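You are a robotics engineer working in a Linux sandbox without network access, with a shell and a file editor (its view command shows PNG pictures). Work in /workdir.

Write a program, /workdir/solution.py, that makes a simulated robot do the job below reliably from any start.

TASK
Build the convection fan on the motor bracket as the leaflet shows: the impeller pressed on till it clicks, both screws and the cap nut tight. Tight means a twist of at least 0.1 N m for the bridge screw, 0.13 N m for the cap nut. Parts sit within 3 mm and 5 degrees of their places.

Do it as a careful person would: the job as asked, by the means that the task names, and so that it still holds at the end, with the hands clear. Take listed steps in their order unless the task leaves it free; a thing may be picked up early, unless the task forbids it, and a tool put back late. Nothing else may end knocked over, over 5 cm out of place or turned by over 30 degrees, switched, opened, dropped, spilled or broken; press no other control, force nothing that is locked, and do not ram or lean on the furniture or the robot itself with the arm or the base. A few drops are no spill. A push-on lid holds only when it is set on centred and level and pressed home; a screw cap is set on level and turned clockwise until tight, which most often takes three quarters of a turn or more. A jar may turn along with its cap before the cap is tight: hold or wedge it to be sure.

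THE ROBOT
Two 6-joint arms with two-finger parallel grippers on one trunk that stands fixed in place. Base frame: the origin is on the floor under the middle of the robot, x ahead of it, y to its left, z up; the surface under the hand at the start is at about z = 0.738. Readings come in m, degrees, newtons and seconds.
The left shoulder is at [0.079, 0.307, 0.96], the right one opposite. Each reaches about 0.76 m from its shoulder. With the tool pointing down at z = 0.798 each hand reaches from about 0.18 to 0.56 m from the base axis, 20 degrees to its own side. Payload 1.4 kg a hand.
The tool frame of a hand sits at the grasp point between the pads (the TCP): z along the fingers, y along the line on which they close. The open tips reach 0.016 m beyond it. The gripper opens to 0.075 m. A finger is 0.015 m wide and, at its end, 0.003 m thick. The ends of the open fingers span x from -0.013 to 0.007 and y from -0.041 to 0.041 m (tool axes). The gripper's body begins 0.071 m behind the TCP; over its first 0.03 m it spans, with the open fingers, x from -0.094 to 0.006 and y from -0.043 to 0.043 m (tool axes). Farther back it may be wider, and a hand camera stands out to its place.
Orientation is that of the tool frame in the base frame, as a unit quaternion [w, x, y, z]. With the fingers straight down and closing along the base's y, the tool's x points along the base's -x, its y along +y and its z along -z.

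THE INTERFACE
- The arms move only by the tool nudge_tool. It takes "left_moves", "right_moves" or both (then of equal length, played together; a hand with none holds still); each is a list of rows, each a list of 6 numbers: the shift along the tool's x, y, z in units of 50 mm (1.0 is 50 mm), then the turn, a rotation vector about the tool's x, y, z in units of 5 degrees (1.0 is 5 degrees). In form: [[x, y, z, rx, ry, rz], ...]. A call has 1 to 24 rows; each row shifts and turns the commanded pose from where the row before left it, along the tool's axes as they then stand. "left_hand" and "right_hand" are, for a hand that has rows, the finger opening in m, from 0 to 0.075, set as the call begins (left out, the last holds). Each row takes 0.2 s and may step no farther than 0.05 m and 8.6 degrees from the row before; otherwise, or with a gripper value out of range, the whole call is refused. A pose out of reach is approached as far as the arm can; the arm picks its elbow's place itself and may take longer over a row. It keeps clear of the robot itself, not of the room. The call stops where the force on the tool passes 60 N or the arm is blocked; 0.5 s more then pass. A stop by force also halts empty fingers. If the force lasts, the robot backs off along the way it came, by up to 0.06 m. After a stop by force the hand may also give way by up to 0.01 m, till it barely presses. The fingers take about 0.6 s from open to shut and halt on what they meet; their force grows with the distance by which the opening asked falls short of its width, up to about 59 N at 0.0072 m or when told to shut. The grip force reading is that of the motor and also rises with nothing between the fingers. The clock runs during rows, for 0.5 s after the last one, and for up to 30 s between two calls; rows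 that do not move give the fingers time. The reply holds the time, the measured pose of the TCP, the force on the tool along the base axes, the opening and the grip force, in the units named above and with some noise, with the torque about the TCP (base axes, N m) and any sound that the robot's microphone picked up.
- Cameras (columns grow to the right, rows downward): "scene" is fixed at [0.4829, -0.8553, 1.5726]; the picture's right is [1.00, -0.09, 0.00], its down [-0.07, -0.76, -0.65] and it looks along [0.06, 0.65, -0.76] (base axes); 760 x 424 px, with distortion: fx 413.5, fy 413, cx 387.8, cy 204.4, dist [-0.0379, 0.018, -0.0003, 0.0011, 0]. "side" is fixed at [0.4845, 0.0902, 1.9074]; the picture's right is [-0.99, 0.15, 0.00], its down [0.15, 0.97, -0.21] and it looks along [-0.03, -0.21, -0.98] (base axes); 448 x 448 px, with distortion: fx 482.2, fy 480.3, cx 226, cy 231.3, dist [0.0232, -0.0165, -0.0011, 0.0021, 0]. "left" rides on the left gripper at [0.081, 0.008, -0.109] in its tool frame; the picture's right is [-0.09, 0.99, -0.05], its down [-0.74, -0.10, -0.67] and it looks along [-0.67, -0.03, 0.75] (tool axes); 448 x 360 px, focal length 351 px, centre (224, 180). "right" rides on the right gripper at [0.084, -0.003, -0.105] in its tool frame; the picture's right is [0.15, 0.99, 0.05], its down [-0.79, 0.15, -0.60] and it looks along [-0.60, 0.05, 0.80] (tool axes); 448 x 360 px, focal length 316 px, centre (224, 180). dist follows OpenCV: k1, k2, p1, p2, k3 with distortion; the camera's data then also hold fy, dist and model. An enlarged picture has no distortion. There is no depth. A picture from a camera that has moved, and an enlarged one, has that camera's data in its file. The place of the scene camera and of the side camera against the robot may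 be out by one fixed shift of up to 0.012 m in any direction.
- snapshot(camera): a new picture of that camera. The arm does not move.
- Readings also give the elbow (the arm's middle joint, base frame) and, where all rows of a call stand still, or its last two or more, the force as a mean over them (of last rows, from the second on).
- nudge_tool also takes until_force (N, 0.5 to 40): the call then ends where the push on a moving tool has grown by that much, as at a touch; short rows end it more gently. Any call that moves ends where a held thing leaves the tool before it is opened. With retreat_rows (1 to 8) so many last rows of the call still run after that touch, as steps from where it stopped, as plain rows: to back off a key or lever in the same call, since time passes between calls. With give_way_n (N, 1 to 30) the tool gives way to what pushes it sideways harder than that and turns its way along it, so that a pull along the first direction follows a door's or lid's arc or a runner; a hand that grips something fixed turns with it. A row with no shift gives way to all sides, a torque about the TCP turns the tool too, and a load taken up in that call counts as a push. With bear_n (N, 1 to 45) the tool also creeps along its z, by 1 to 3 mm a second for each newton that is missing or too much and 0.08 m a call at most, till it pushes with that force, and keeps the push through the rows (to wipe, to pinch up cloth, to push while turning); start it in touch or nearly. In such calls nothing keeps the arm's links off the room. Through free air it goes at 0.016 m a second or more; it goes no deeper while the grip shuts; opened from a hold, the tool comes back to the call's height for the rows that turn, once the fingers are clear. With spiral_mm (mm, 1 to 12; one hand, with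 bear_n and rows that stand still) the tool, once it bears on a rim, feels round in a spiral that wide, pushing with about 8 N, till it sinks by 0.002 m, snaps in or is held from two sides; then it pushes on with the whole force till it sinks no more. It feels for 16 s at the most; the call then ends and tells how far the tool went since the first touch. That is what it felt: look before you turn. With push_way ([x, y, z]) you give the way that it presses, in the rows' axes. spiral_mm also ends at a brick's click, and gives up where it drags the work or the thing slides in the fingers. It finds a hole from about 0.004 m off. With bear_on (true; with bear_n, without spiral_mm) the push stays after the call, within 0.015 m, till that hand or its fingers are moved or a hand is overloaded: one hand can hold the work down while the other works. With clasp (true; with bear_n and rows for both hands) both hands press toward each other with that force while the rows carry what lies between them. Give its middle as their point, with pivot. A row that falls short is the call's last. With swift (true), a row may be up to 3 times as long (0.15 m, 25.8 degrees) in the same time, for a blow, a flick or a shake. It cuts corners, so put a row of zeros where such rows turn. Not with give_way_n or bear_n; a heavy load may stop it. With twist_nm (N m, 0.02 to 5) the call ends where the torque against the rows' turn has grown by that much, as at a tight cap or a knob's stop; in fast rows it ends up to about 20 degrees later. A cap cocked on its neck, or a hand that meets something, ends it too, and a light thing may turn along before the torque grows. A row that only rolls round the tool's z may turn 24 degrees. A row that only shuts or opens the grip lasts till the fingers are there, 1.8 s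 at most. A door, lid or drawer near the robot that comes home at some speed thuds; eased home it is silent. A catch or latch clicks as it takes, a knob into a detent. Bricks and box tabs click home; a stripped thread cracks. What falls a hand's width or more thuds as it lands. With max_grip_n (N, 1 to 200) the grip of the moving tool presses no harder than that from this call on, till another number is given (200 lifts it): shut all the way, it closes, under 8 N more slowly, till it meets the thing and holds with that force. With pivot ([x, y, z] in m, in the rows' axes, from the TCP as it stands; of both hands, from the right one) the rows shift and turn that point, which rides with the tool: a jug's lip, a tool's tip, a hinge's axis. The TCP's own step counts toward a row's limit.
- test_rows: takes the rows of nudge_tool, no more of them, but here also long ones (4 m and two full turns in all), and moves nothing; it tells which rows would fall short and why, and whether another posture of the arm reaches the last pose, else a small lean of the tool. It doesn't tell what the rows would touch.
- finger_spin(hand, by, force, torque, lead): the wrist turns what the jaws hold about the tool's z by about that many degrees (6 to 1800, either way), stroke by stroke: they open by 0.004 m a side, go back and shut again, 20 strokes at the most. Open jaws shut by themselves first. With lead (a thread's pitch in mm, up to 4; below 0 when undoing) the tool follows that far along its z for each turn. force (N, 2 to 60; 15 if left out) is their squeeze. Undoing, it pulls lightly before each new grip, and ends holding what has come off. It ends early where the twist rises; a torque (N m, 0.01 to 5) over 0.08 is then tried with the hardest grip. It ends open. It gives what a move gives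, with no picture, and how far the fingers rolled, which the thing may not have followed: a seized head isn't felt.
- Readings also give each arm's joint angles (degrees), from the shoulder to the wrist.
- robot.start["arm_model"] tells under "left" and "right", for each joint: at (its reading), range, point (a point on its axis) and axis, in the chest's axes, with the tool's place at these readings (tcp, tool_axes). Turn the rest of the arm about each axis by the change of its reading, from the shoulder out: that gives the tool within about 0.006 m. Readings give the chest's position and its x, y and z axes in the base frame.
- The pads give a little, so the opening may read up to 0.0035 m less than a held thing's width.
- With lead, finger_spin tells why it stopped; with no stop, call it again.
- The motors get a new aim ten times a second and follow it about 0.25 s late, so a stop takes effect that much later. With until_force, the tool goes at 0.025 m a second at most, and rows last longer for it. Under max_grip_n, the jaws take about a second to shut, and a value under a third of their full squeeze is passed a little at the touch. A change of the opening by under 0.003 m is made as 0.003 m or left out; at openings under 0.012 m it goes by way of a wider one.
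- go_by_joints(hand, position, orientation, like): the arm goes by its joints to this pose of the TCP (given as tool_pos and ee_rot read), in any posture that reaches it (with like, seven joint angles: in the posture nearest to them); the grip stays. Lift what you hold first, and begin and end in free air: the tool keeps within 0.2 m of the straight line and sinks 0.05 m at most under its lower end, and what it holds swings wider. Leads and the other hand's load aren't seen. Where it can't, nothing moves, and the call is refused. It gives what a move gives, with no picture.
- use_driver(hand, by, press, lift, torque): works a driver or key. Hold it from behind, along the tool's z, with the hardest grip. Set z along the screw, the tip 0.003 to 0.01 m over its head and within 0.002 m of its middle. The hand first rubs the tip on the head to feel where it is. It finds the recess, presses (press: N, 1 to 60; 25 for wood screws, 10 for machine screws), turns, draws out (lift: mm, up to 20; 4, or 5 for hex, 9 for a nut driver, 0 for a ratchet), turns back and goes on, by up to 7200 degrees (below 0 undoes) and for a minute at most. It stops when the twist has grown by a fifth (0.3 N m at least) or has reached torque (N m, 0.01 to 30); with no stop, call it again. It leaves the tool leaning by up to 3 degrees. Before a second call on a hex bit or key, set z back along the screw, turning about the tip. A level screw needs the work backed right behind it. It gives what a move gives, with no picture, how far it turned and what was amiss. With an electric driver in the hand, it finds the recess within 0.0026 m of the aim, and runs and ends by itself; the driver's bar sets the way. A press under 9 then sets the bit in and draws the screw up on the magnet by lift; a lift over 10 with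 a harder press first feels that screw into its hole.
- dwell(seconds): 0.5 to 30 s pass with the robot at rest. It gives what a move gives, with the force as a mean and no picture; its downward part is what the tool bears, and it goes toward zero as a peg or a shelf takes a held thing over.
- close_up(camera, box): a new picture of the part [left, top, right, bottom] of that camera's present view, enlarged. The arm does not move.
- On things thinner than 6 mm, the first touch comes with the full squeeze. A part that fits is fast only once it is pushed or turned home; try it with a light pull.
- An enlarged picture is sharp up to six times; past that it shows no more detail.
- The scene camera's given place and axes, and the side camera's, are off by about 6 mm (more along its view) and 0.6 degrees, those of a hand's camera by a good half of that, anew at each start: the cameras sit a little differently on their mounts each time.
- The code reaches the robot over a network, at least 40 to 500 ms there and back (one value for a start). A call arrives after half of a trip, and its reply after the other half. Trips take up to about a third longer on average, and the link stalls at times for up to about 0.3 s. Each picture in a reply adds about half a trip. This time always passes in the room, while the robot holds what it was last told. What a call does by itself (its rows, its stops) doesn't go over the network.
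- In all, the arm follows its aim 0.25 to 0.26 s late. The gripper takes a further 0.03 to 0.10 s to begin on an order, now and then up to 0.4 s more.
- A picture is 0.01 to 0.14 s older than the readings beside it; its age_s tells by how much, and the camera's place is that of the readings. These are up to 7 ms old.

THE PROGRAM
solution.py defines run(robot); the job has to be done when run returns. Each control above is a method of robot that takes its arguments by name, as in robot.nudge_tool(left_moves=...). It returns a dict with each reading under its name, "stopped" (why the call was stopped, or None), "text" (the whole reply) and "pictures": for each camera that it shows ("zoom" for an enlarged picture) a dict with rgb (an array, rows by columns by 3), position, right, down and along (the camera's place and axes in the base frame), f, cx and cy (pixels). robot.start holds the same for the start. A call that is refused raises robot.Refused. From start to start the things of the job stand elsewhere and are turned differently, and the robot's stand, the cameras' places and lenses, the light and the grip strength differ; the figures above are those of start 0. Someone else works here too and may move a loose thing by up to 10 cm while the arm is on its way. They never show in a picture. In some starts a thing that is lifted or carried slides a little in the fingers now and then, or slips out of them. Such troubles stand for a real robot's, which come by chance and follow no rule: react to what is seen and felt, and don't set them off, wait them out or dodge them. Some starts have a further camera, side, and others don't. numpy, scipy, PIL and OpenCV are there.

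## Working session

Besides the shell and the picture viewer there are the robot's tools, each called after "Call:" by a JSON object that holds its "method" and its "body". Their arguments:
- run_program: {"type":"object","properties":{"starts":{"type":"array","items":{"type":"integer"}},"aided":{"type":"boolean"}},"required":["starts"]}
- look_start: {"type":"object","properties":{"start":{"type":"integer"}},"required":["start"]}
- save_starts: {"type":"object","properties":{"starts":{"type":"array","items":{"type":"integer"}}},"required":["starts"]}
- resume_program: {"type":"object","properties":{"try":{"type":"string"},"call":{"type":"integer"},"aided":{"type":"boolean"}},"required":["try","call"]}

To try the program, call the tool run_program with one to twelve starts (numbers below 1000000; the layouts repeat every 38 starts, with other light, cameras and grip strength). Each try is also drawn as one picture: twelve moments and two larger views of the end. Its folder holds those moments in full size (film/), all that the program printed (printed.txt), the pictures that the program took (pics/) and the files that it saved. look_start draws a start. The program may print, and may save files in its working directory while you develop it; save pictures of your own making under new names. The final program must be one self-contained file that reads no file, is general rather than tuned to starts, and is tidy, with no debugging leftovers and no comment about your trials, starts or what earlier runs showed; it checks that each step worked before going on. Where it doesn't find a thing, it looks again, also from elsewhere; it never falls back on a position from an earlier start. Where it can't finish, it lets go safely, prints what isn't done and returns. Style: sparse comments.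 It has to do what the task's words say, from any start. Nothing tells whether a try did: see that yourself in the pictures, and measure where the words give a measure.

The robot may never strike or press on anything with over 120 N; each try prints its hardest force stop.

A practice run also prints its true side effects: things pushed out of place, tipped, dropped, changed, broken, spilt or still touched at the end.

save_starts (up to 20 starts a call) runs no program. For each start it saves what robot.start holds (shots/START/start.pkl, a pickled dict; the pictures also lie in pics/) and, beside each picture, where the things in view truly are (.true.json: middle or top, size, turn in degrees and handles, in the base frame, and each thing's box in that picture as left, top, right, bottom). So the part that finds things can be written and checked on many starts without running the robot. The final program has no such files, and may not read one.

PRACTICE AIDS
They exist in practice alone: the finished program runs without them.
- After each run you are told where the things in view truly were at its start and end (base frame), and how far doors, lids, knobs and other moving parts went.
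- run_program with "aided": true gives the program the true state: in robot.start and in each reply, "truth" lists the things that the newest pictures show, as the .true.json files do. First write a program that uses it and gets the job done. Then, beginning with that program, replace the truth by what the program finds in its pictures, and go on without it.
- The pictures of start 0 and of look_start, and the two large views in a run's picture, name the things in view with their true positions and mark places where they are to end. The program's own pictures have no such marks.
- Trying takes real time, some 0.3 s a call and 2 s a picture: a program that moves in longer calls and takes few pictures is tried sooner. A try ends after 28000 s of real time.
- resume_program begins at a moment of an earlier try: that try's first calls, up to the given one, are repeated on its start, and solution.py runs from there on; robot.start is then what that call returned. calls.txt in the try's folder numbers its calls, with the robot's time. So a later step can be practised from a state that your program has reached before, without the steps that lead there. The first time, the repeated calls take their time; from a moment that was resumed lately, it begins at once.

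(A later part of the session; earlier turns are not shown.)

```bash
cd /workdir && awk '/^# -+ planning/,/^# -+ handling/' final.py; sed -n '/^# A style of grip/,/^ASLANT/p' final.py
```

```text
# ---------------------------------------------------------------- planning

PAD, TIP = UP * 10.5 * MM, UP * 16.3 * MM
TILTS = np.array([-32, -25, -18, -9, 0, 8, 16, 24, 32, 39, 45, 50, 53, 56]) * DEG
TURNS = np.arange(24) * 15 * DEG
RELEASE = 7 * MM
HOPELESS = 14.0


def upright(T):
    return T[2, 2] > 0.8


def headstand(thing):
    return thing.kind == 'screw' and thing.pose()[2, 2] < -0.9


def tips(T, width):
    """The height of the lowest corner of the fingertips."""
    return apply(T, [(x, side * (width / 2 + 2.7 * MM), TIP[2]) for x in (-5.1 * MM, 6 * MM) for side in (1, -1)])[:, 2].min()


def closing_ways(kind, T):
    """The styles of grip for a part at T, each with a bearing along which the jaws close."""
    if kind in KEYED:
        return [(style, bearing(T[:3, style.axis]) + style.turn + turn) for style in GRIPS[kind] for turn in TURNS[::12]]
    if kind == 'nut' and not upright(T):
        return list(itertools.product(GRIPS[kind], bearing(T[:3, 1]) + TURNS[::12]))
    if abs(T[2, 2]) > 0.8:
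        return list(itertools.product(GRIPS[kind], yaw_of(T) + TURNS[::{'disc': 4, 'nut': 2}.get(kind, 1)]))
    length = SKINS[kind][:, 2].max() / MM
    if kind == 'rotor':
        more = [style._replace(lean=lean * DEG, cost=style.cost + 0.5) for style in GRIPS[kind][:2] for lean in (-28, 28)]
    else:
        more = [Style(0, length / 2, length, 0, 1.5, axis=2)] + [Style(0, 3.5, 6, 0, 2.5)] * (kind == 'screw')
    ways = [(style, bearing(T[:3, 2]) + turn) for style in GRIPS[kind] + more for turn in TURNS[6 * (style.axis != 2)::12]]
    return ways + [(ASLANT, way + turn) for _, way in ways for turn in (-30 * DEG, 30 * DEG) if kind == 'screw']


class Hold:
    """One way for an arm to take a thing that stands at T."""

    def __init__(self, space, thing, T, style, way, tilt):
        self.space, self.arm, self.thing, self.style, self.tilt = space, space.arm, thing, style, tilt
        self.spot, self.width = rot(UP * style.turn) @ [style.x, 0, style.z] * MM, style.width * MM
        pad = apply(T, self.spot)
        bottom = T[2, 3] + (style.floor * MM if upright(T) else (thing.skin @ T[2, :3]).min() - 1.3 * MM)
        self.tool = pose(pad, rot(T[:3, 2] * style.lean) @ hand_axes(way - np.pi / 2, tilt)) @ pose(-PAD)
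        self.tool[2, 3] += max(0, bottom + 2.5 * MM - tips(self.tool, self.width))
        self.floor, self.grip = tips(self.tool, self.width) - 0.8 * MM, inv(T) @ self.tool
        self.key = (self.arm.side, style, tilt, *self.grip[2, :3].round(1),
                    round(wrap(way - yaw_of(T) + 1), 2) * (SYMMETRY.get(thing.kind, 0) > 3))
        self.cost = style.cost + 0.5 * (tilt / (45 * DEG)) ** 2
        self.checked, self.room, self.opening, self.back = False, 0, None, None
        self.blind, self.tries = style == ASLANT, 0

    def check(self):
        """Adds what reach and room cost, and settles the opening and the way in."""
        if not self.checked:
            self.checked = True
            q = self.arm.joints(self.tool)
            self.cost += awkwardness(q)
            if self.cost < np.inf:
                self.room = min(self.clearance(), self.space.link_room(q))
                self.cost += tightness(self.room)
            if self.cost < np.inf and not self.in_sight(0.025):
                self.cost += 1.5
        return self.cost

    def in_sight(self, distance):
        middle = apply(self.tool @ inv(self.grip), self.thing.middle)
        return self.thing.size > 0.025 or self.space.sight(pose(self.back * distance) @ self.tool, middle)

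    def clearance(self):
        own = apply(inv(self.grip), self.thing.skin)
        wide = own[(abs(own[:, 1]) > self.width / 2 + 1.5 * MM) & (apply(self.tool, own)[:, 2] > self.floor)]
        room = min(self.space.hand_room(self.tool, self.width, self.floor), self.arm.distance(own, 0)[1].min() + 2 * MM)
        if room < MM:
            return room
        points = np.vstack([wide, self.space.near(self.tool, self.floor)])
        gaps = np.array([2.5, 4, 6, 9]) * MM
        rooms = np.minimum.accumulate([self.arm.distance(points, self.width + 2 * gap)[0].min(initial=FAR) for gap in gaps])
        best = np.minimum(rooms, gaps).argmax()
        self.opening = self.width + 2 * gaps[best]
        ways = []
        for back in (-self.tool[:3, 2], (UP - self.tool[:3, 2]) / 2, UP):
            if slack(self.arm.joints(pose(back * 0.045) @ self.tool)) > DEG:
                ways.append((min(self.space.hand_room(pose(back * d) @ self.tool, self.opening, self.floor)
                                 for d in (0.008, 0.018, 0.03, 0.045)), back))
                if ways[-1][0] > min(rooms[best], 6 * MM):
                    break
        way_room, self.back = max(ways, key=lambda way: way[0], default=(0, None))
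        return min(room, rooms[best], gaps[best] + MM, way_room)


class Target:
    """Poses at any of which a thing is to end, coming down from `rise` above; it may be let go `short` of them."""

    def __init__(self, poses, rise=0.03, easy_tilt=np.pi, short=0.0):
        self.poses, self.rise, self.easy_tilt, self.short, self.costs = poses, rise, easy_tilt, short, {}

    def best(self, space, grip, width, leeway=0.0):
        """The cost, the pose and the height of release that suit a thing held in this way."""
        tilt = (angle_between((self.poses[0] @ grip)[:3, 2], -UP) / self.easy_tilt) ** 2
        best, options = (np.inf, None, 0), []

        def cramp(room):
            return tightness(room + leeway * MM, 4 * MM) + 70 * max(0.012 - room, 0)
        for T in self.poses if tilt < HOPELESS and abs((self.poses[0] @ grip)[2, 1]) < 0.6 else []:
            cost = awkwardness(space.arm.joints(pose(UP * self.rise) @ T @ grip), leeway)
            if cost < np.inf:
                options.append(((cost + awkwardness(space.arm.joints(T @ grip), leeway)) / 2 + tilt, T))
        for cost, T in sorted(options, key=lambda option: option[0]):
            room = space.link_room(space.arm.joints(T @ grip))
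            heights = [*np.arange(self.rise, self.short, -0.015), *np.linspace(self.short, 0, int(self.short / 0.003) + 1)]
            for height in heights:
                if cost + cramp(room) >= best[0]:
                    break
                tool = pose(UP * height) @ T @ grip
                floor = tips(tool, width) + MM
                room = min(room, space.hand_room(tool, width, floor), space.hand_room(tool, width + RELEASE, floor))
                total = cost + cramp(room) + 100 * height
                if height <= self.short and total < best[0]:
                    best = total, T, height
        return best

    def cost(self, hold):
        if hold.key not in self.costs:
            self.costs[hold.key] = self.best(hold.space, hold.grip, hold.width)[0]
        return self.costs[hold.key]


class Plan:
    """Works out how to take one thing to a target."""

    def __init__(self, bench, thing, target, without=(), extra=()):
        self.bench, self.thing, self.target = bench, thing, target
        self.spaces = {arm: Space(bench, arm, (thing, *without), extra) for arm in bench.arms}

    def holds(self, T):
        holds = []
        for arm, space in self.spaces.items():
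            reach = norm((apply(T, self.thing.middle) - arm.base)[:2])
            for (style, way), tilt in itertools.product(closing_ways(self.thing.kind, T), TILTS):
                roll = wrap(way - np.pi / 2 - bearing(T[:3, 3] - arm.base))
                if abs(roll) < 125 * DEG and reach < 0.57 + (0.3 * np.sin(tilt) - 0.04) * np.cos(roll) + 0.2 * abs(style.lean):
                    hold = Hold(space, self.thing, T, style, way, tilt)
                    hold.cost += 0.1 * roll ** 2 + 2 * sum(
                        norm(untwist(inv(tool) @ hold.tool) / deviations(20, 20, 25, 25)) < 1 for tool in self.bench.failed)
                    holds.append(hold)
        return holds

    def direct(self, T, limit=np.inf):
        """The cheapest hold that takes the thing from T to the target, with its cost."""
        best = None
        onward = [(hold, self.target.cost(hold)) for hold in self.holds(T) if hold.cost < limit and not hold.blind]
        for hold, cost in sorted(onward, key=lambda pair: pair[0].cost + pair[1]):
            if hold.cost + cost + 0.15 >= limit:
                break
            if hold.check() + cost < limit:
                best, limit = hold, hold.cost + cost
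        return (limit, best) if best else (np.inf, None)

    def some_holds(self):
        """A few good and unlike holds for the thing as it stands."""
        chosen = []
        holds = [hold for hold in self.holds(self.thing.pose()) if not headstand(self.thing) or not -0.4 < hold.tilt < 0.7]
        for hold in sorted(holds, key=Hold.check):
            like = [other for other in chosen if other.arm is hold.arm]
            if hold.cost < np.inf and len(like) < 6 and all(
                    norm(untwist(inv(other.tool) @ hold.tool)[3:]) > (22 if upright(self.thing.pose()) else 12) * DEG
                    for other in like):
                chosen.append(hold)
        return chosen

    def resting(self):
        """The attitudes in which the thing may be laid down."""
        T, kind = self.thing.pose(), self.thing.kind
        if headstand(self.thing):  # leaning so far, it topples on to its side
            return [pose(UP * 0.011, rot([0, 112 * DEG, 0])) @ yawed(turn) for turn in TURNS]
        if kind in LYING and (kind == 'screw' or T[2, 2] < 0.7):
            return [np.eye(4)] * (kind in (*RINGS, 'nut')) + [LYING[kind]]
        return [np.eye(4)]

    def spots(self, later, builder):
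        """Free places on the bench, the handiest first, each with a cost."""
        grid = np.array(list(itertools.product(np.arange(0.24, 0.68, 0.01), np.arange(-0.6, 0.6, 0.01))))
        radius = norm((self.thing.skin - self.thing.middle) @ self.resting()[-1][:2, :3].T, axis=1).max()
        room = cKDTree(np.vstack([plan.spaces[builder].points[:, :2] for plan in (self, later)])).query(grid)[0] - radius
        edge = self.bench.inland(grid) - radius
        cost = (15 * np.maximum(abs(norm(grid - builder.base[:2], axis=1) - 0.37) - 0.06, 0)
                + 50 * np.maximum(0.04 - room, 0) + 30 * np.maximum(0.04 - edge, 0)
                + norm(grid - self.thing.place()[:2], axis=1))
        cost[(room < 0.008) | (edge < 0.003)] = np.inf
        while cost.min() < np.inf:
            k = cost.argmin()
            yield cost[k], np.append(grid[k], self.bench.level())
            cost[norm(grid - grid[k], axis=1) < 0.035] = np.inf

    def halfway(self, holds, later, builder, limit=np.inf):
        """The cheapest hold and resting pose from which a later plan gets the thing on, with the whole cost."""
        best, tried = (limit, None, None), 0
        for spot_cost, spot in itertools.islice(self.spots(later, builder), 200 if holds else 0):
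            if tried >= (8 if best[0] < HOPELESS else 25) or spot_cost + holds[0].cost > best[0]:
                break
            reached = False
            for attitude in self.resting():
                centred = pose(-apply(attitude, self.thing.middle) * [1, 1, 0]) @ attitude
                poses = [yawed(turn, spot) @ centred for turn in TURNS]
                alike = SYMMETRY.get(self.thing.kind, 0) < 3 and upright(attitude)
                for group in [poses] if alike else [[T] for T in poses[::2]]:
                    down = Target(group)
                    cost, hold = min(((hold.cost + down.cost(hold) + spot_cost, hold) for hold in holds),
                                     key=lambda pair: pair[0])
                    reached |= cost < np.inf
                    T = down.best(hold.space, hold.grip, hold.width)[1] if cost < best[0] else None
                    if T is not None:
                        cost += min(later.direct(T, best[0] - cost)[0], HOPELESS + 3 * spot_cost)
                        if cost < best[0]:
                            best = cost, hold, T
            tried += reached
        return best

    def anyhow(self, hold):
        """A pose in which a thing that sits awry in the fingers can be let go on the bench, to fall over there."""
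        for _, spot in self.spots(self, hold.arm):
            T = pose(spot, hand_axes(bearing(spot - hold.arm.base))) @ inv(hold.grip)
            T[2, 3] += spot[2] - apply(T, self.thing.skin)[:, 2].min()
            if Target([T]).cost(hold) < np.inf:
                return T
        raise Trouble(f'there is no place to set the {self.thing.kind} down')


# ---------------------------------------------------------------- handling
# A style of grip: x and z of the point between the pads, the width, the floor under the tips, a cost, the part's
# axis that the jaws close along (if they do), a turn of all this about z, and how far the hand leans round z.
Style = namedtuple('Style', 'x z width floor cost axis turn lean', defaults=(0, 0, None, 0, 0))
GRIPS = {'bracket': [Style(0, 13, 22, 7), Style(26, 40, 9, 7, 1), Style(-26, 40, 9, 7, 1)],
         'rotor': [Style(0, 53, 8), Style(0, 85, 6, 0, 1), Style(0, 25, 30, 0, 2)],
         'stator': [Style(16, 13, 54, axis=1), Style(-25, 19, 22, 0, 4, 0),
                    *(Style(-29.5, 19, 31, 0, 4.5, 0, turn * DEG) for turn in (-36.9, 36.9))],
         'bridge': [Style(x, 5, 22, 0, abs(x) / 28, 1) for x in (0, 14, -14, 28, -28)],
         'long spacer': [Style(0, 11, 16)], 'short spacer': [Style(0, 7, 16)], 'bush': [Style(0, 6, 16)],
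         'collar': [Style(0, 7, 16)], 'screw': [Style(0, 13.8, 11, 5.5)], 'disc': [Style(0, 7, 52, 0.5)],
         'impeller': [Style(0, 9, 24, 2)], 'washer': [Style(0, 2, 22, -3), Style(0, 2, 22, -1.5, 1)], 'nut': [Style(0, 7, 26.3)]}
ASLANT = Style(0, 11, 13, 0, 5)  # a screw taken anyhow, to be laid down elsewhere
```

```bash
cd /workdir && md5sum solution.py final_053.py && wc -l solution.py && ls && cat src/j_skills.py
```

```text
0e931274549b45f2bcc7fa189840d2d3  solution.py
0e931274549b45f2bcc7fa189840d2d3  final_053.py
2752 solution.py
__pycache__
build.sh
det.sh
dev
ed.py
final.py
final_051.py
final_053.py
lg.sh
mont.py
pics
runs
shots
show.py
sim.sh
sm.sh
solution.py
src
src_038
src_039
src_040
src_041
src_044
src_048
src_049
src_050
src_051
src_052
src_053
start0
strip.py
win.sh

# ---------------------------------------------------------------- handling

# For threaded parts: their height when tight, and the height of the fingertips that turn them.
THREADS = {'screw': (51.8 * MM, 64.6 * MM), 'nut': (116 * MM, 119 * MM)}
TURN = 2 * np.pi
SHUT, ROLLS = 3 * MM, np.array([-90, 0, 90]) * DEG


class Lost(Trouble):
    """A thing is not where it was thought to be."""

    def __init__(self, thing):
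        super().__init__(f'the {thing.kind} is not where it should be')
        self.thing = thing


class Seat:
    """Where a part belongs on the bracket, and the rim of the other part at which it is threaded on."""

    def __init__(self, kind, x, z, guide, rim, top):
        self.kind, self.guide, self.done = kind, guide, False
        self.place, self.rim, self.top = np.array([x, 0, z]) * MM, np.array([x, 0, rim]) * MM, top * MM
        self.clear()

    def clear(self):
        self.part, self.tries, self.rounds, self.turned = None, 0, 0, 0.0
        self.twists, self.felt, self.awry = [], False, False

    def target(self, site):
        turns = {'stator': TURNS[:1], 'bridge': TURNS[::12]}.get(self.kind, TURNS)
        return Target([site @ yawed(turn, self.place) for turn in turns], self.top + 0.015 - self.place[2],
                      {'screw': 60, 'rotor': 32, 'nut': 12, 'impeller': 10}.get(self.kind, 25) * DEG,
                      {'screw': 3, 'nut': 0, 'impeller': 0, 'bridge': 0}.get(self.kind, 12) * MM)


def leaflet():
    on_shaft = ('rotor', 118.7, 126.7)
    return [*(Seat('long spacer', x, 7, 'bracket', 58, 58) for x in (-26, 26)),
            Seat('rotor', 0, 8, 'bracket', 18, 50), Seat('stator', 0, 23, 'bracket', 58, 126.7),
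            *(Seat('short spacer', x, 43, 'bracket', 58, 58) for x in (-26, 26)),
            Seat('bush', 0, 43, *on_shaft), Seat('bridge', 0, 55, *on_shaft),
            *(Seat('screw', x, 57.5, 'bridge', 9, 64) for x in (-26, 26)),
            Seat('disc', 0, 73, *on_shaft), Seat('collar', 0, 85, *on_shaft), Seat('impeller', 0, 97, *on_shaft),
            Seat('washer', 0, 112, *on_shaft), Seat('nut', 0, 121, *on_shaft)]


def poke(arm, point, askew, tilt, roll):
    """The tool's pose with its shut fingertips resting on a point."""
    T = pose(point, hand_axes(bearing(point - arm.base) + askew, tilt) @ rot(UP * roll)) @ pose(-TIP)
    return pose(UP * (point[2] - tips(T, SHUT))) @ T


class Hands(Bench):
    """Takes things, carries them and sets them down."""

    def travel(self, arm, T, opening=None):
        if not arm.partner.busy:
            self.park(arm.partner)
        arm.parked = False
        self.move(arm, T, opening)

    def move(self, arm, T, opening=None):
        """Goes to T by a free way. The fingers are set at once, or on arrival if they have no room here."""
        space, goal = Space(self, arm), np.clip(arm.joints(T), LOWEST + DEG, HIGHEST - DEG)
        if opening and min(space.hand_room(arm.pose(), width) for width in np.linspace(arm.width, opening, 7)) > 8 * MM:
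            arm.follow(space.route(goal, max(arm.width, opening)), opening)
        else:
            arm.follow(space.route(goal, arm.width))
            if opening:
                arm.grip(opening)

    def park(self, arm):
        if not arm.parked:
            self.move(arm, pose(arm.base + [0.2, -0.22 * arm.mirror, 0.04], hand_axes(-0.8 * arm.mirror, 10 * DEG)))
            arm.parked = True

    def withdraw(self, arm, least=0.03, margin=0.0):
        """Rises straight up until nothing stands between the fingers or in the held part, nor within a margin of them."""
        low = arm.held.points() if arm.held else apply(arm.pose(), [TIP])
        points = Space(self, arm).points
        near = cKDTree(low[:, :2]).query(points[:, :2])[0] < (5 * MM if arm.held else arm.width / 2) + margin
        height = max(least, points[near, 2].max(initial=0) + 0.015 - low[:, 2].min())
        goal = arm.pose()[2, 3] + min(height, 0.13)
        for tolerance in (MM, 7 * MM, 7 * MM):
            if goal - arm.pose()[2, 3] > tolerance:
                arm.rise(goal - arm.pose()[2, 3], (5 if arm.held else 8) * MM)
        arm.busy = False

    def look(self, arm, thing, doubt=None, turn=0, least=0.0):
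        """Measures a thing, and its neighbours, with the arm's camera."""
        margin = 0 if doubt is None else 2.4 * doubt[0, 0] ** 0.5
        view = self.zoom(arm.side, thing.place(thing.middle), thing.size + 0.008 + margin)
        lying = thing.pose()[2, 2] < 0.5
        usual = {'screw': 0.33 - 0.09 * (lying and thing.parent is not self.top), 'nut': 0.45 - 0.13 * lying}
        found = self.measure(view, thing, doubt, max(least, usual.get(thing.kind, 0.45)), turn)
        if found:
            self.measure_others(view, thing.place(), thing.size + 0.02, thing)
        return found

    def peer(self, point):
        """Brings a free hand's camera close over a point, from a side that it has not looked from yet. Gives that arm."""
        options, arms = [], [arm for arm in self.arms if not (arm.held or arm.partner.held or arm.busy)]
        for arm, tilt, roll, lean, distance in itertools.product(
                arms, (-0.3, 0, 0.25, 0.5, 0.75), (-1.6, -0.8, 0, 0.8, 1.6), (-0.45, 0, 0.45), (0.13, 0.2)):
            axes = hand_axes(bearing(point - arm.base), tilt, lean) @ rot(UP * roll)
            T = pose(point, axes) @ pose([0.4 * (distance - 0.05), 0, -distance])
            eye = apply(T, arm.mount[:3, 3])
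            cost = (0.3 * awkwardness(arm.joints(T)) + 2 * angle_between(eye - point, UP) ** 2 + 5 * distance + 0.5 * arm.parked
                    + sum(3 * np.exp(-(norm(eye - other) / 0.08) ** 2) for other in self.eyes[-4:]))
            options.append((cost, arm, T, eye))
        spaces = {arm: Space(self, arm) for arm in arms}
        free = (option for option in sorted(options, key=lambda option: option[0])
                if option[0] < np.inf and spaces[option[1]].room(option[1].joints(option[2]), 0.075) > 0.02)
        for _, arm, T, eye in itertools.islice(free, 4):
            self.eyes.append(eye)
            with suppress(Blocked):
                self.travel(arm, T, 0.075)
                return arm
        return None

    def vantages(self, arm, point):
        """Arms to look at a point with: the given one where it stands, then from two more places."""
        return filter(None, itertools.chain([arm], map(self.peer, [point] * 2)))

    def examine(self, arm, thing, shift=6):
        """Makes sure of a loose thing that may have shifted by some millimetres."""
        doubt = thing.doubt(deviations(shift, 0, 0, 6), pivot=thing.middle)
        if not any(self.look(eye, thing, doubt, np.pi) for eye in self.vantages(arm, thing.place(thing.middle))):
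            raise Lost(thing)

    def measure_others(self, view, point, radius, done, guide=None, arm=None):
        """Measures what stands round a point, and gives what was seen. A guide is sought farther afield."""
        near = [thing for thing in self.things if thing is not done and norm(thing.points() - point, axis=1).min() < radius]
        return [thing for thing in sorted(near, key=lambda thing: -thing.size) if self.measure(
            view, thing, thing.doubt(deviations(0.8, 0.3, 0.2, 1.5)) if thing is guide else None, 0.5, astray=arm)]

    def pick(self, hold):
        arm, thing = hold.arm, hold.thing

        def aim(distance):
            return pose(hold.back * distance) @ thing.pose() @ hold.grip
        say('PICK', thing.kind, thing.place() / MM, arm.side, 'tilt', hold.tilt / DEG, 'room', hold.room / MM, 'cost', hold.cost, hold.style, 'q', arm.joints(hold.tool) / DEG)
        space, wide = Space(self, arm), min(hold.width + 0.026, 0.075)
        distance = max((0.045, 0.065, 0.09, 0.12), key=lambda d: (
            slack(arm.joints(aim(d))) > 0, min(space.hand_room(aim(d), wide), 0.012) + 6 * MM * hold.in_sight(d)))
        faint = len(self.failed) > 2
        hidden = faint or not hold.in_sight(distance)
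        if hidden:
            self.examine(None, thing)
        self.travel(arm, aim(distance), wide)
        seen = self.look(arm, thing, thing.doubt(deviations(6, 0, 0, 6), pivot=thing.middle), np.pi)
        if not (seen or hidden):
            self.failed.append(hold.tool)
            raise Lost(thing)
        planned, hold = hold, Hold(Space(self, arm, [thing]), thing, thing.pose(), hold.style, bearing(aim(0)[:3, 1]), hold.tilt)
        if hold.check() > planned.cost + 1.5 or norm(untwist(inv(planned.tool) @ hold.tool) / deviations(12, 12, 12, 12)) > 1:
            raise Trouble(f'the {thing.kind} has moved')
        if space.hand_room(aim(distance), hold.opening) > 6 * MM:
            distance = min(distance, np.ptp(thing.points()[:, 2]) + 6 * MM)
        self.failed.append(hold.tool)
        arm.relax()
        arm.go(aim(distance), opening=hold.opening)
        seen = self.look(arm, thing, thing.doubt(deviations(1.5 if seen else 3, 0.5, 0, 1)))
        if hold.in_sight(distance) and not (seen or faint):
            raise Trouble(f'the {thing.kind} cannot be made out between the fingers')
        if hold.room < 5 * MM:
            arm.trim(PAD, apply(aim(distance), PAD), max(0.25 * hold.room, 0.5 * MM), tries=4)
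        start = arm.pose()
        arm.follow(arm.line(start, pose(apply(aim(0), PAD) - apply(start, PAD)) @ start, 4 * MM))
        arm.trim(PAD, apply(aim(0), PAD), 1.2 * MM, tries=3)
        say('pick miss', (arm.pose() - aim(0))[:3] @ [*PAD, 1] / MM)
        arm.grip(0, 4)
        say('width', arm.width / MM, arm.reply[arm.side + '_grasp_force'], tr(thing.kind))
        if not -4 * MM < arm.width - hold.width < 3 * MM:
            arm.grip(hold.opening)
            raise Trouble(f'the grip on the {thing.kind} missed')
        self.failed.clear()
        self.attach(hold)
        self.withdraw(arm)

    def attach(self, hold):
        """The jaws have centred and squared the thing."""
        arm, thing = hold.arm, hold.thing
        T = inv(arm.pose()) @ thing.pose()
        spot, across = apply(T, hold.spot), np.array([0, 1.0, 0])
        axis, axes = hold.style.axis, T[:3, :3] @ rot(UP * hold.style.turn)
        width = across - axes[:, 2] * axes[1, 2] if axis is None else axes[:, axis] * np.sign(axes[1, axis])
        squared = np.eye(3) if hold.blind else swing(width, across)
        thing.fix(arm, arm.pose() @ pose(spot * [1, 0, 1], squared) @ pose(-spot) @ T)
        errors = np.array([1 * MM, 0.4 * MM, 0.8 * MM, 0.5 * DEG, DEG, 0.5 * DEG])
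        thing.loosen(thing.doubt(errors, arm.pose()[:3, :3], hold.spot))
        arm.held, arm.hold = thing, hold
        arm.drag.carry(thing.weight)

    def check_held(self, arm, view):
        thing, errors = arm.held, np.array([3 * MM, 0.2 * MM, 3 * MM, 0.3 * DEG, 6 * DEG, 0.3 * DEG])
        before, slip = thing.local(), thing.doubt(errors, arm.pose()[:3, :3], arm.hold.spot)
        if thing.kind in (*SPINNING, 'bracket'):
            slip += thing.doubt(deviations(0, 0, 0, 4), pivot=arm.hold.spot)
        thing.loosen(slip / 2500)
        least, turn = 0.33 if thing.kind in (*THREADS, 'bracket') else 0.4, np.pi * (thing.kind in ('impeller', 'nut'))
        if not arm.holding() or not any(self.measure(view, thing, slip * k, least, turn) for k in (1, 6)):
            raise Lost(thing)
        if angle_between(before[:3, 2], thing.local()[:3, 2]) > 6 * DEG or norm((before - thing.local())[:3, 3]) > 6 * MM:
            raise Trouble(f'the {thing.kind} has slid in the fingers')

    def release(self, arm):
        thing = arm.held
        thing.weight = max(arm.drag.x[arm.drag.weight][0], 0)
        arm.drag.carry(0)
        arm.send(arm.rows_to(arm.command(arm.q, push=1)) + [STILL])
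        space, floor = Space(self, arm), tips(arm.pose(), arm.width) + 2 * MM
        thing.fix(self.top, thing.pose())
        arm.held, wide = None, min(arm.hold.width + 0.022, 0.075)
        arm.grip(arm.hold.width + RELEASE)
        if thing.kind != 'bracket' and min(space.hand_room(arm.pose(), wide - less, floor) for less in (0, 8 * MM)) > 5 * MM:
            arm.grip(wide, 0)
        self.withdraw(arm)

    def set_down(self, arm, T):
        thing = arm.held

        def over(height):
            return pose(UP * height) @ T @ inv(thing.local())
        say('SET DOWN', thing.kind, T[:3, 3] / MM, T[2, 2], 'q', arm.joints(over(0)) / DEG)
        self.travel(arm, over(0.025))
        if not arm.hold.blind:
            self.check_held(arm, self.zoom(arm.side, thing.place(thing.middle), thing.size + 0.012))
        arm.relax()
        gap = max(0, self.level() - tips(over(0), arm.width))
        arm.go(over(gap + 6 * MM), 5 * MM)
        for depth in (2 * MM, 5 * MM, 8 * MM):
            arm.go(over(gap - depth), 2 * MM, free=False)
            say('lower', (thing.place() - T[:3, 3]) / MM, arm.reply[arm.side + '_contact_force'], tr(thing.kind))
            if thing.place()[2] - T[2, 3] > gap - depth + 2 * MM:
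                break
        self.release(arm)
        thing.fix(self.top, pose((thing.place() - T[:3, 3]) * [1, 1, 0]) @ T)
        thing.loosen(thing.doubt(deviations(2, 0.1, 0.1, 3), pivot=thing.middle))
        self.examine(arm, thing)

    def draw(self, thing, brush):
        """Slides a part that no hand can take toward a handier place, with fingertips behind it. Tells if it could.

        The map errs on the safe side, so the fingers may brush what it shows within some distance of the part."""
        spaces, points = {arm: Space(self, arm, [thing]) for arm in self.arms}, thing.points()
        others = cKDTree(Space(self, self.arms[0], [thing] + [rest for rest in self.things if (
            rest.kind, thing.kind) == ('rest', 'washer')]).points[:, :2])
        offsets = points - thing.place(thing.middle)
        rise = offsets[norm(offsets[:, :2], axis=1) < 0.012, 2].max()
        for space in spaces.values():
            space.points = space.points[cKDTree(points[:, :2]).query(space.points[:, :2])[0] > brush]

        def at(arm, slant, contact, shift=0.0):
            return pose(shift + np.zeros(3)) @ poke(arm, thing.place(thing.middle) + UP * rise + contact, *slant)

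        def room(shift):
            return min(others.query((points + shift)[:, :2])[0].min(), self.inland(thing.place(thing.middle) + shift))

        def stroke(way, tilt, aside):
            gap, depth = (3 + 7 * np.tan(abs(tilt))) * MM, min((4 if headstand(thing) else 8) * MM, np.ptp(points[:, 2]) - 2 * MM)
            return np.cross(UP, way) * aside - way * ((-offsets @ way).max() + gap) - UP * depth, way * (0.035 + gap)

        def cost(way):
            arm, slant, contact, shift = way
< truncated lines 303-498 >
... 2 == 0:
                self.inspect(arm, guide, rim(), self.fixed if attempt == 2 else ())
            offset = rot(UP * (2.4 * attempt + arm.hold.tries))[0] * 0.5 * MM * np.sqrt(attempt * arm.hold.tries)
            self.centre(arm, rim() + offset, over, 0.3 * MM if seat.guide == 'bracket' else 0.5 * MM)
            if all(self.peck(arm, rim(), deep * MM) for deep in ([4.5] if thing.kind in THREADS else [4.5, 8])):
                return
        raise Trouble(f'the {thing.kind} does not go on')

    def peck(self, arm, rim, deep):
        """Lowers the held part past a rim, and shakes it as long as that helps. Tells whether it went half way."""
        thing = arm.held

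        def depth():
            return (rim - thing.place())[2]
        if depth() < deep / 2:
            down = arm.downward(thing.local()[:3, 3])[0] * (deep - depth())
            arm.follow([arm.q + down * share for share in (0.25, 0.5, 0.75, 1)], free=False)
            say('peck', thing.kind, (thing.place() - rim) / MM, arm.reply[arm.side + '_contact_force'], rel(thing))
        before = -np.inf
        while before + 0.3 * MM < depth() < deep / 2:
            if norm((thing.place() - rim)[:2]) > 4.5 * MM:
                raise Trouble(f'the {thing.kind} is pushed aside')
            before = depth()
            self.wiggle(arm, arm.pose(), 5 * MM)
            say('wiggled', (thing.place() - rim) / MM, rel(thing))
        return depth() >= deep / 2

    def slide(self, arm, seat, over, short):
        """Lowers a threaded part to its seat, or `short` of it, and works it past snags. Gives the height left."""
        thing, snags = arm.held, 0
        near = (2 if thing.kind in (*KEYED, *THREADS, 'rotor') else 5) * MM

        def home():
            return self.mounted['bracket'].place(seat.place)

        def height():
            return (thing.place() - home())[2]
        while snags < 5 and (height() > short + 1.2 * MM or thing.kind == 'nut'):
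            wanted = max(height() - (0.016 if height() + seat.place[2] > 0.09 else 0.01), short or -3 * MM)
            arm.follow(arm.line(over(home(), height()), over(home(), wanted), 4 * MM), free=False)
            stuck = height()
            if stuck > max(wanted + 3 * MM, near):
                say('stuck', wanted / MM, (thing.place() - home()) / MM, arm.reply[arm.side + '_contact_force'], rel(thing))
                arm.follow([arm.joints(over(home(), stuck + 1.5 * MM))], free=False)
                if thing.kind == 'bridge' and stuck < 6 * MM:
                    self.inspect(arm, None, home())
                    self.centre(arm, home() + UP * stuck, over, 0.8 * MM)
                self.wiggle(arm, over(home(), stuck), 9 * MM)
                snags += 1
            elif wanted <= short:
                break
        say('slid', short / MM, (thing.place() - home()) / MM, arm.reply[arm.side + '_contact_force'], rel(thing))
        return height()

    def bed(self, arm, home, over):
        """Brings a screw that is not quite down over the middle of its post; off it, it would topple."""
        thing = arm.held
        arm.trim(thing.local()[:3, 3], home, 0.6 * MM, tries=3)
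        miss = thing.place() - home
        if miss[2] > 1.2 * MM and norm(miss[:2]) > 1.1 * MM:
            say('rebed', miss / MM, arm.reply[arm.side + '_contact_force'], rel(thing))
            free = home + UP * min(miss[2] + 1.5 * MM, 4 * MM)
            arm.go(over(free, 0), free=False)
            self.inspect(arm, None, home)
            arm.trim(thing.local()[:3, 3], free, 0.4 * MM, tries=5)

    def press(self, arm, seat, over):
        """Pushes the held part on, harder and harder, till it clicks."""
        home, arm.heard = self.mounted['bracket'].place(seat.place), ''
        for push in range(8, 63, 6):
            arm.send(arm.rows_to(arm.command(arm.joints(over(home, (arm.held.place() - home)[2])), push=push)) + [STILL])
            say('press', push, (arm.held.place() - home) / MM, arm.reply[arm.side + '_contact_force'], rel(arm.held))
            if 'click' in arm.heard or 'snap' in arm.heard:
                return True
        return False

    def mount(self, arm, seat, goal, short):
        thing, bracket, screw = arm.held, self.mounted['bracket'], seat.kind == 'screw'
        goal = inv(bracket.pose()) @ goal

        def over(point, height):
            return pose(point + UP * height, (bracket.pose() @ goal)[:3, :3]) @ inv(thing.local())
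        say('MOUNT', thing.kind, arm.side, 'short', short / MM, 'q', arm.joints(over(bracket.place(seat.place), 0)) / DEG)
        self.thread(arm, seat, over)
        left = self.slide(arm, seat, over, short)
        if left > min(short + 2.5 * MM, 4.5 * MM) if thing.kind in THREADS else left > seat.top - seat.place[2] - 4 * MM:
            raise Trouble(f'the {thing.kind} does not go in far enough')
        if screw:
            self.bed(arm, bracket.place(seat.place + UP * min(short, left)), over)
            say('bedded', (thing.place() - bracket.place(seat.place)) / MM, rel(thing))
        clicked = thing.kind != 'impeller' or self.press(arm, seat, over)
        self.release(arm)
        self.assume(thing, seat.place, 0 if thing.kind in KEYED else yaw_of(goal), 2)
        if seat.guide == 'rotor' or thing.kind == 'stator':
            self.mounted['rotor'].loosen(self.mounted['rotor'].doubt(deviations(0.05, 0, 0.5, 0)))
        seen = self.seated(arm, thing, seat.place[2] + (3 * MM if clicked else MM), *((3, 30) if screw else (10, 14)))
        say('seated', seen, thing.local()[:3, 3] / MM, thing.local()[:2, 2] / DEG, rel(thing))
        if not seen:
            raise Trouble(f'the {thing.kind} is not home')
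        seat.awry = screw and thing.local()[2, 2] < 0.99  # the jaws that turn it will stand it up
        self.assume(thing, seat.place, 0 if thing.kind in KEYED else yaw_of(thing.local()), 0.7)
        self.mounted[thing.kind], seat.part = thing, thing

    def assume(self, thing, place, yaw, height_error):
        bracket = self.mounted['bracket']
        thing.fix(bracket, bracket.pose() @ yawed(yaw, place))
        across, tilt = (0.2, 1.5) if thing.kind == 'rotor' else (0.5, 0.5)
        thing.loosen(thing.doubt(deviations(across, height_error, tilt, 0.7)))

    def seated(self, arm, thing, limit, height_error, lean=14):
        """Whether a part on the fan is seen to be no higher than the limit, and to lean by no more than some degrees."""
        doubt = thing.doubt(deviations(0.3, height_error, 1, 6 if thing.kind == 'nut' else 2))
        screw, seen = thing.kind == 'screw', 0
        for eye in self.vantages(arm, thing.place(thing.middle)):
            self.review(eye.side)
            if self.look(eye, thing, doubt, np.pi * (screw or thing.kind in SPINNING), 0.5 * screw) or (
                    screw and self.look(eye, thing, doubt)):
                if thing.local()[2, 3] < limit and thing.local()[2, 2] > np.cos(lean * DEG):
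                    return True
                seen += 1
                if seen > 1:
                    break
        if not seen:
            say('unseen', rel(thing))
            raise Lost(thing)
        return False

    def review(self, camera, shift=3):
        """Measures the whole fan anew, in case it has shifted on the bench by some millimetres."""
        bracket = self.mounted['bracket']
        view = self.zoom(camera, bracket.place(UP * 0.04), 0.074 + 2 * shift * MM)
        seen = self.measure(view, bracket, bracket.doubt(deviations(shift, 0, 0, 3)), 0.5, 2 * (shift - 3) * DEG)
        for impeller in [thing for thing in self.things if thing.kind == 'impeller' and thing.parent is bracket and not seen]:
            bracket.loosen(bracket.doubt(deviations(shift / 2, 0, 0, 1)))  # the impeller hides the rest
            seen = self.measure(view, impeller, impeller.doubt(deviations(0.3, 0.5, 0.3, 4)), 0.5, np.pi)
        self.measure_others(view, bracket.place(), 0.13, bracket)
        return seen

    def sector(self, arm, thing, tool, width):
        """The longest run of clockwise turns about a part through which the hand can take this pose."""
        space, axis = Space(self, arm, [thing]), thing.place()

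        def free(turn):
            T = yawed(turn, axis) @ pose(-axis) @ tool
            q = arm.joints(T)
            return slack(q) > 2 * DEG and min(space.hand_room(T, width, apply(T, TIP)[2] + 4 * MM), space.link_room(q)) > 3 * MM
        turns = arm.joints(tool)[5] - np.arange(-112, 113, 8) * DEG
        return max((list(run) for good, run in itertools.groupby(turns, free) if good), key=len, default=[])

    def tighten(self, seat, helper):
        """Turns a screw or the nut until it is felt to be tight and is not seen to stand proud."""
        if seat.felt and (not self.proud(None, seat) or seat.rounds > 2):
            return
        arm = self.spin(seat, helper)
        proud = self.proud(arm, seat)
        if proud and seat.awry and not seat.felt and seat.rounds > 1 and seat.part.local()[2, 3] > seat.place[2] - 2 * MM:
            seat.clear()
            raise Trouble(f'the {seat.kind} has not taken the thread')
        if proud is not False or not seat.felt and seat.rounds < 2:
            raise Trouble(f'the {seat.kind} is not tight yet')
        if not seat.felt:
            print(f'The {seat.kind} is down, but the fingers slip on it before the full twist is felt.')
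        if arm.partner.busy:
            self.park(arm)
            self.withdraw(arm.partner, 0.05)

    def proud(self, arm, seat):
        """Whether a threaded part stands higher than a tight one; None if it cannot be made out."""
        tight = THREADS[seat.kind][0]
        self.assume(seat.part, [seat.place[0], 0, tight], 0, 1.5)
        self.mounted['bridge'].loosen(self.mounted['bridge'].doubt(deviations(0.5, 0.3, 0.3, 1)))
        with suppress(Lost):
            return not self.seated(arm, seat.part, tight + 2.5 * MM, 4)
        return None

    def spin(self, seat, helper):
        """Turns a threaded part, while the other hand holds against it. Gives the arm that did it."""
        thing, bracket, (tight, level) = seat.part, self.mounted['bracket'], THREADS[seat.kind]
        opening, spot = (GRIPS[thing.kind][0].width + 9) * MM, np.array([seat.place[0], 0, level])

        def at(turn, lift=0.0):
            return plumb(bracket.place(spot + UP * lift), turn)
        seat.tries += 1
        if seat.kind == 'nut':
            self.wedge(helper)
        turns, arm = max(((self.sector(arm, thing, at(0), opening), arm) for arm in self.arms if not arm.busy),
                         key=lambda pair: len(pair[0]) - 4 * (pair[1] is helper))
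        if seat.kind == 'screw' and turns and seat.tries < 4:
            with suppress(Blocked):
                self.steady(arm.partner, [arm.surface(arm.joints(at(turn))) for turn in np.linspace(turns[0], turns[-1], 4)])
                turns = self.sector(arm, thing, at(0), opening)
        if len(turns) < 4:
            raise Trouble(f'there is no room to turn the {thing.kind}')
        spare = min(2 * (seat.tries - seat.rounds - (len(turns) < 20)), len(turns) // 4)
        turns, middle = turns[spare:len(turns) - spare], turns[len(turns) // 2]
        say('TIGHTEN', arm.side, turns[0] / DEG, turns[-1] / DEG)
        wide = opening + 6 * MM * (seat.awry and not seat.turned)
        self.travel(arm, at(middle, 0.027), wide)
        if seat.turned:
            self.assume(thing, [seat.place[0], 0, np.interp(seat.turned, (0, 5 * TURN), (seat.place[2], tight))], 0, 1.5)
        self.review(arm.side)
        if not self.look(arm, thing, thing.doubt(deviations(0.3, 3, 1, 5)), np.pi) and seat.tries > 1 and not seat.felt:
            self.seated(None, thing, np.inf, 3)
            self.travel(arm, at(middle, 0.027), wide)
        arm.go(at(middle), 4 * MM)
        if wide > opening:
            arm.grip(0, 2)
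        spinner = Spinner(arm, seat, bracket.place(spot), turns, opening)
        (spinner.drive_nut if seat.kind == 'nut' else spinner.drive_screw)()
        seat.rounds += 1
        arm.grip(opening, 1)
        arm.rise(0.027, 5 * MM)
        return arm

    def steady(self, arm, swept):
        """Holds the bracket down by its plate, clear of the points that the other arm will sweep."""
        bracket, spaces = self.mounted['bracket'], {0: Space(self, arm, extra=swept), 0.04: Space(self, arm)}

        def at(spot, askew, tilt, roll, lift=0.0):
            return poke(arm, bracket.place([*spot, 7 * MM + lift]), askew, tilt, roll)

        def cost(way):
            return (way[2] - 40 * DEG) ** 2 + sum(spaces[h].cost(at(*way, h), self.level() + 9 * MM, 0.022) for h in spaces)
        spots = itertools.product(np.linspace(-0.067, 0.067, 4), (-0.044, 0.044))
        way = min(itertools.product(spots, np.linspace(-0.8, 0.8, 5), np.arange(30, 61, 10) * DEG, ROLLS), key=cost)
        say('STEADY', arm.side, way[0], np.array(way[1:]) / DEG, cost(way), arm.joints(at(*way)) / DEG)
        if cost(way) == np.inf:
            raise Blocked('the plate is out of reach')
        self.travel(arm, at(*way, 0.04), SHUT)
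        self.review(arm.side)
        arm.relax()
        arm.go(at(*way), 5 * MM, free=False)
        arm.send([row for push in (2, 4, 6, 8) for row in arm.rows_to(arm.command(arm.joints(at(*way)), push=push))])
        say('steady', apply(inv(bracket.pose()) @ arm.pose(), TIP) / MM, arm.reply[arm.side + '_contact_force'], tr('bracket'))
        arm.busy = True

    def wedge(self, arm):
        """Puts shut fingertips between two vanes of the impeller, so that the rotor cannot turn along."""
        impeller = self.mounted['impeller']
        space, toward = Space(self, arm, (impeller,)), bearing(arm.base - impeller.place())

        def at(gap, tilt, roll, lift=0.0):
            gap += wrap(yaw_of(impeller.pose()) + np.pi / 8 - gap, np.pi / 4)
            axes = hand_axes(np.pi + (gap + toward) / 2, tilt) @ rot(UP * roll)
            return pose(impeller.place() + rot(UP * gap) @ [0.049, 0, 0.01 + lift], axes) @ pose(-TIP)

        def cost(way):
            return 2 * (way[0] - toward) ** 2 + 9 * (way[1] - 65 * DEG) ** 2 + (way[2] > 0) + sum(
                awkwardness(q) + tightness(space.room(q, 0), 0.02) for q in (arm.joints(at(*way, h)) for h in (0, 0.05)))
        first = toward + wrap(yaw_of(impeller.pose()) + np.pi / 8 - toward, np.pi / 4)
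        way = min(itertools.product(first + np.arange(-1, 2) * np.pi / 4, np.array([48, 55, 65, 75]) * DEG,
                                    np.array([-90, 90]) * DEG), key=cost)
        say('WEDGE', np.array(way) / DEG, toward / DEG, cost(way))
        self.travel(arm, at(*way, 0.05), SHUT)
        arm.relax()
        for lift in (0.022, 0):
            if not any(self.look(arm, impeller, impeller.doubt(deviations(off, off, 0.3, 4)), np.pi) for off in (0.5, 3)):
                raise Trouble('the impeller cannot be made out')
            arm.go(at(*way, lift), 5 * MM)
        arm.busy = True
```

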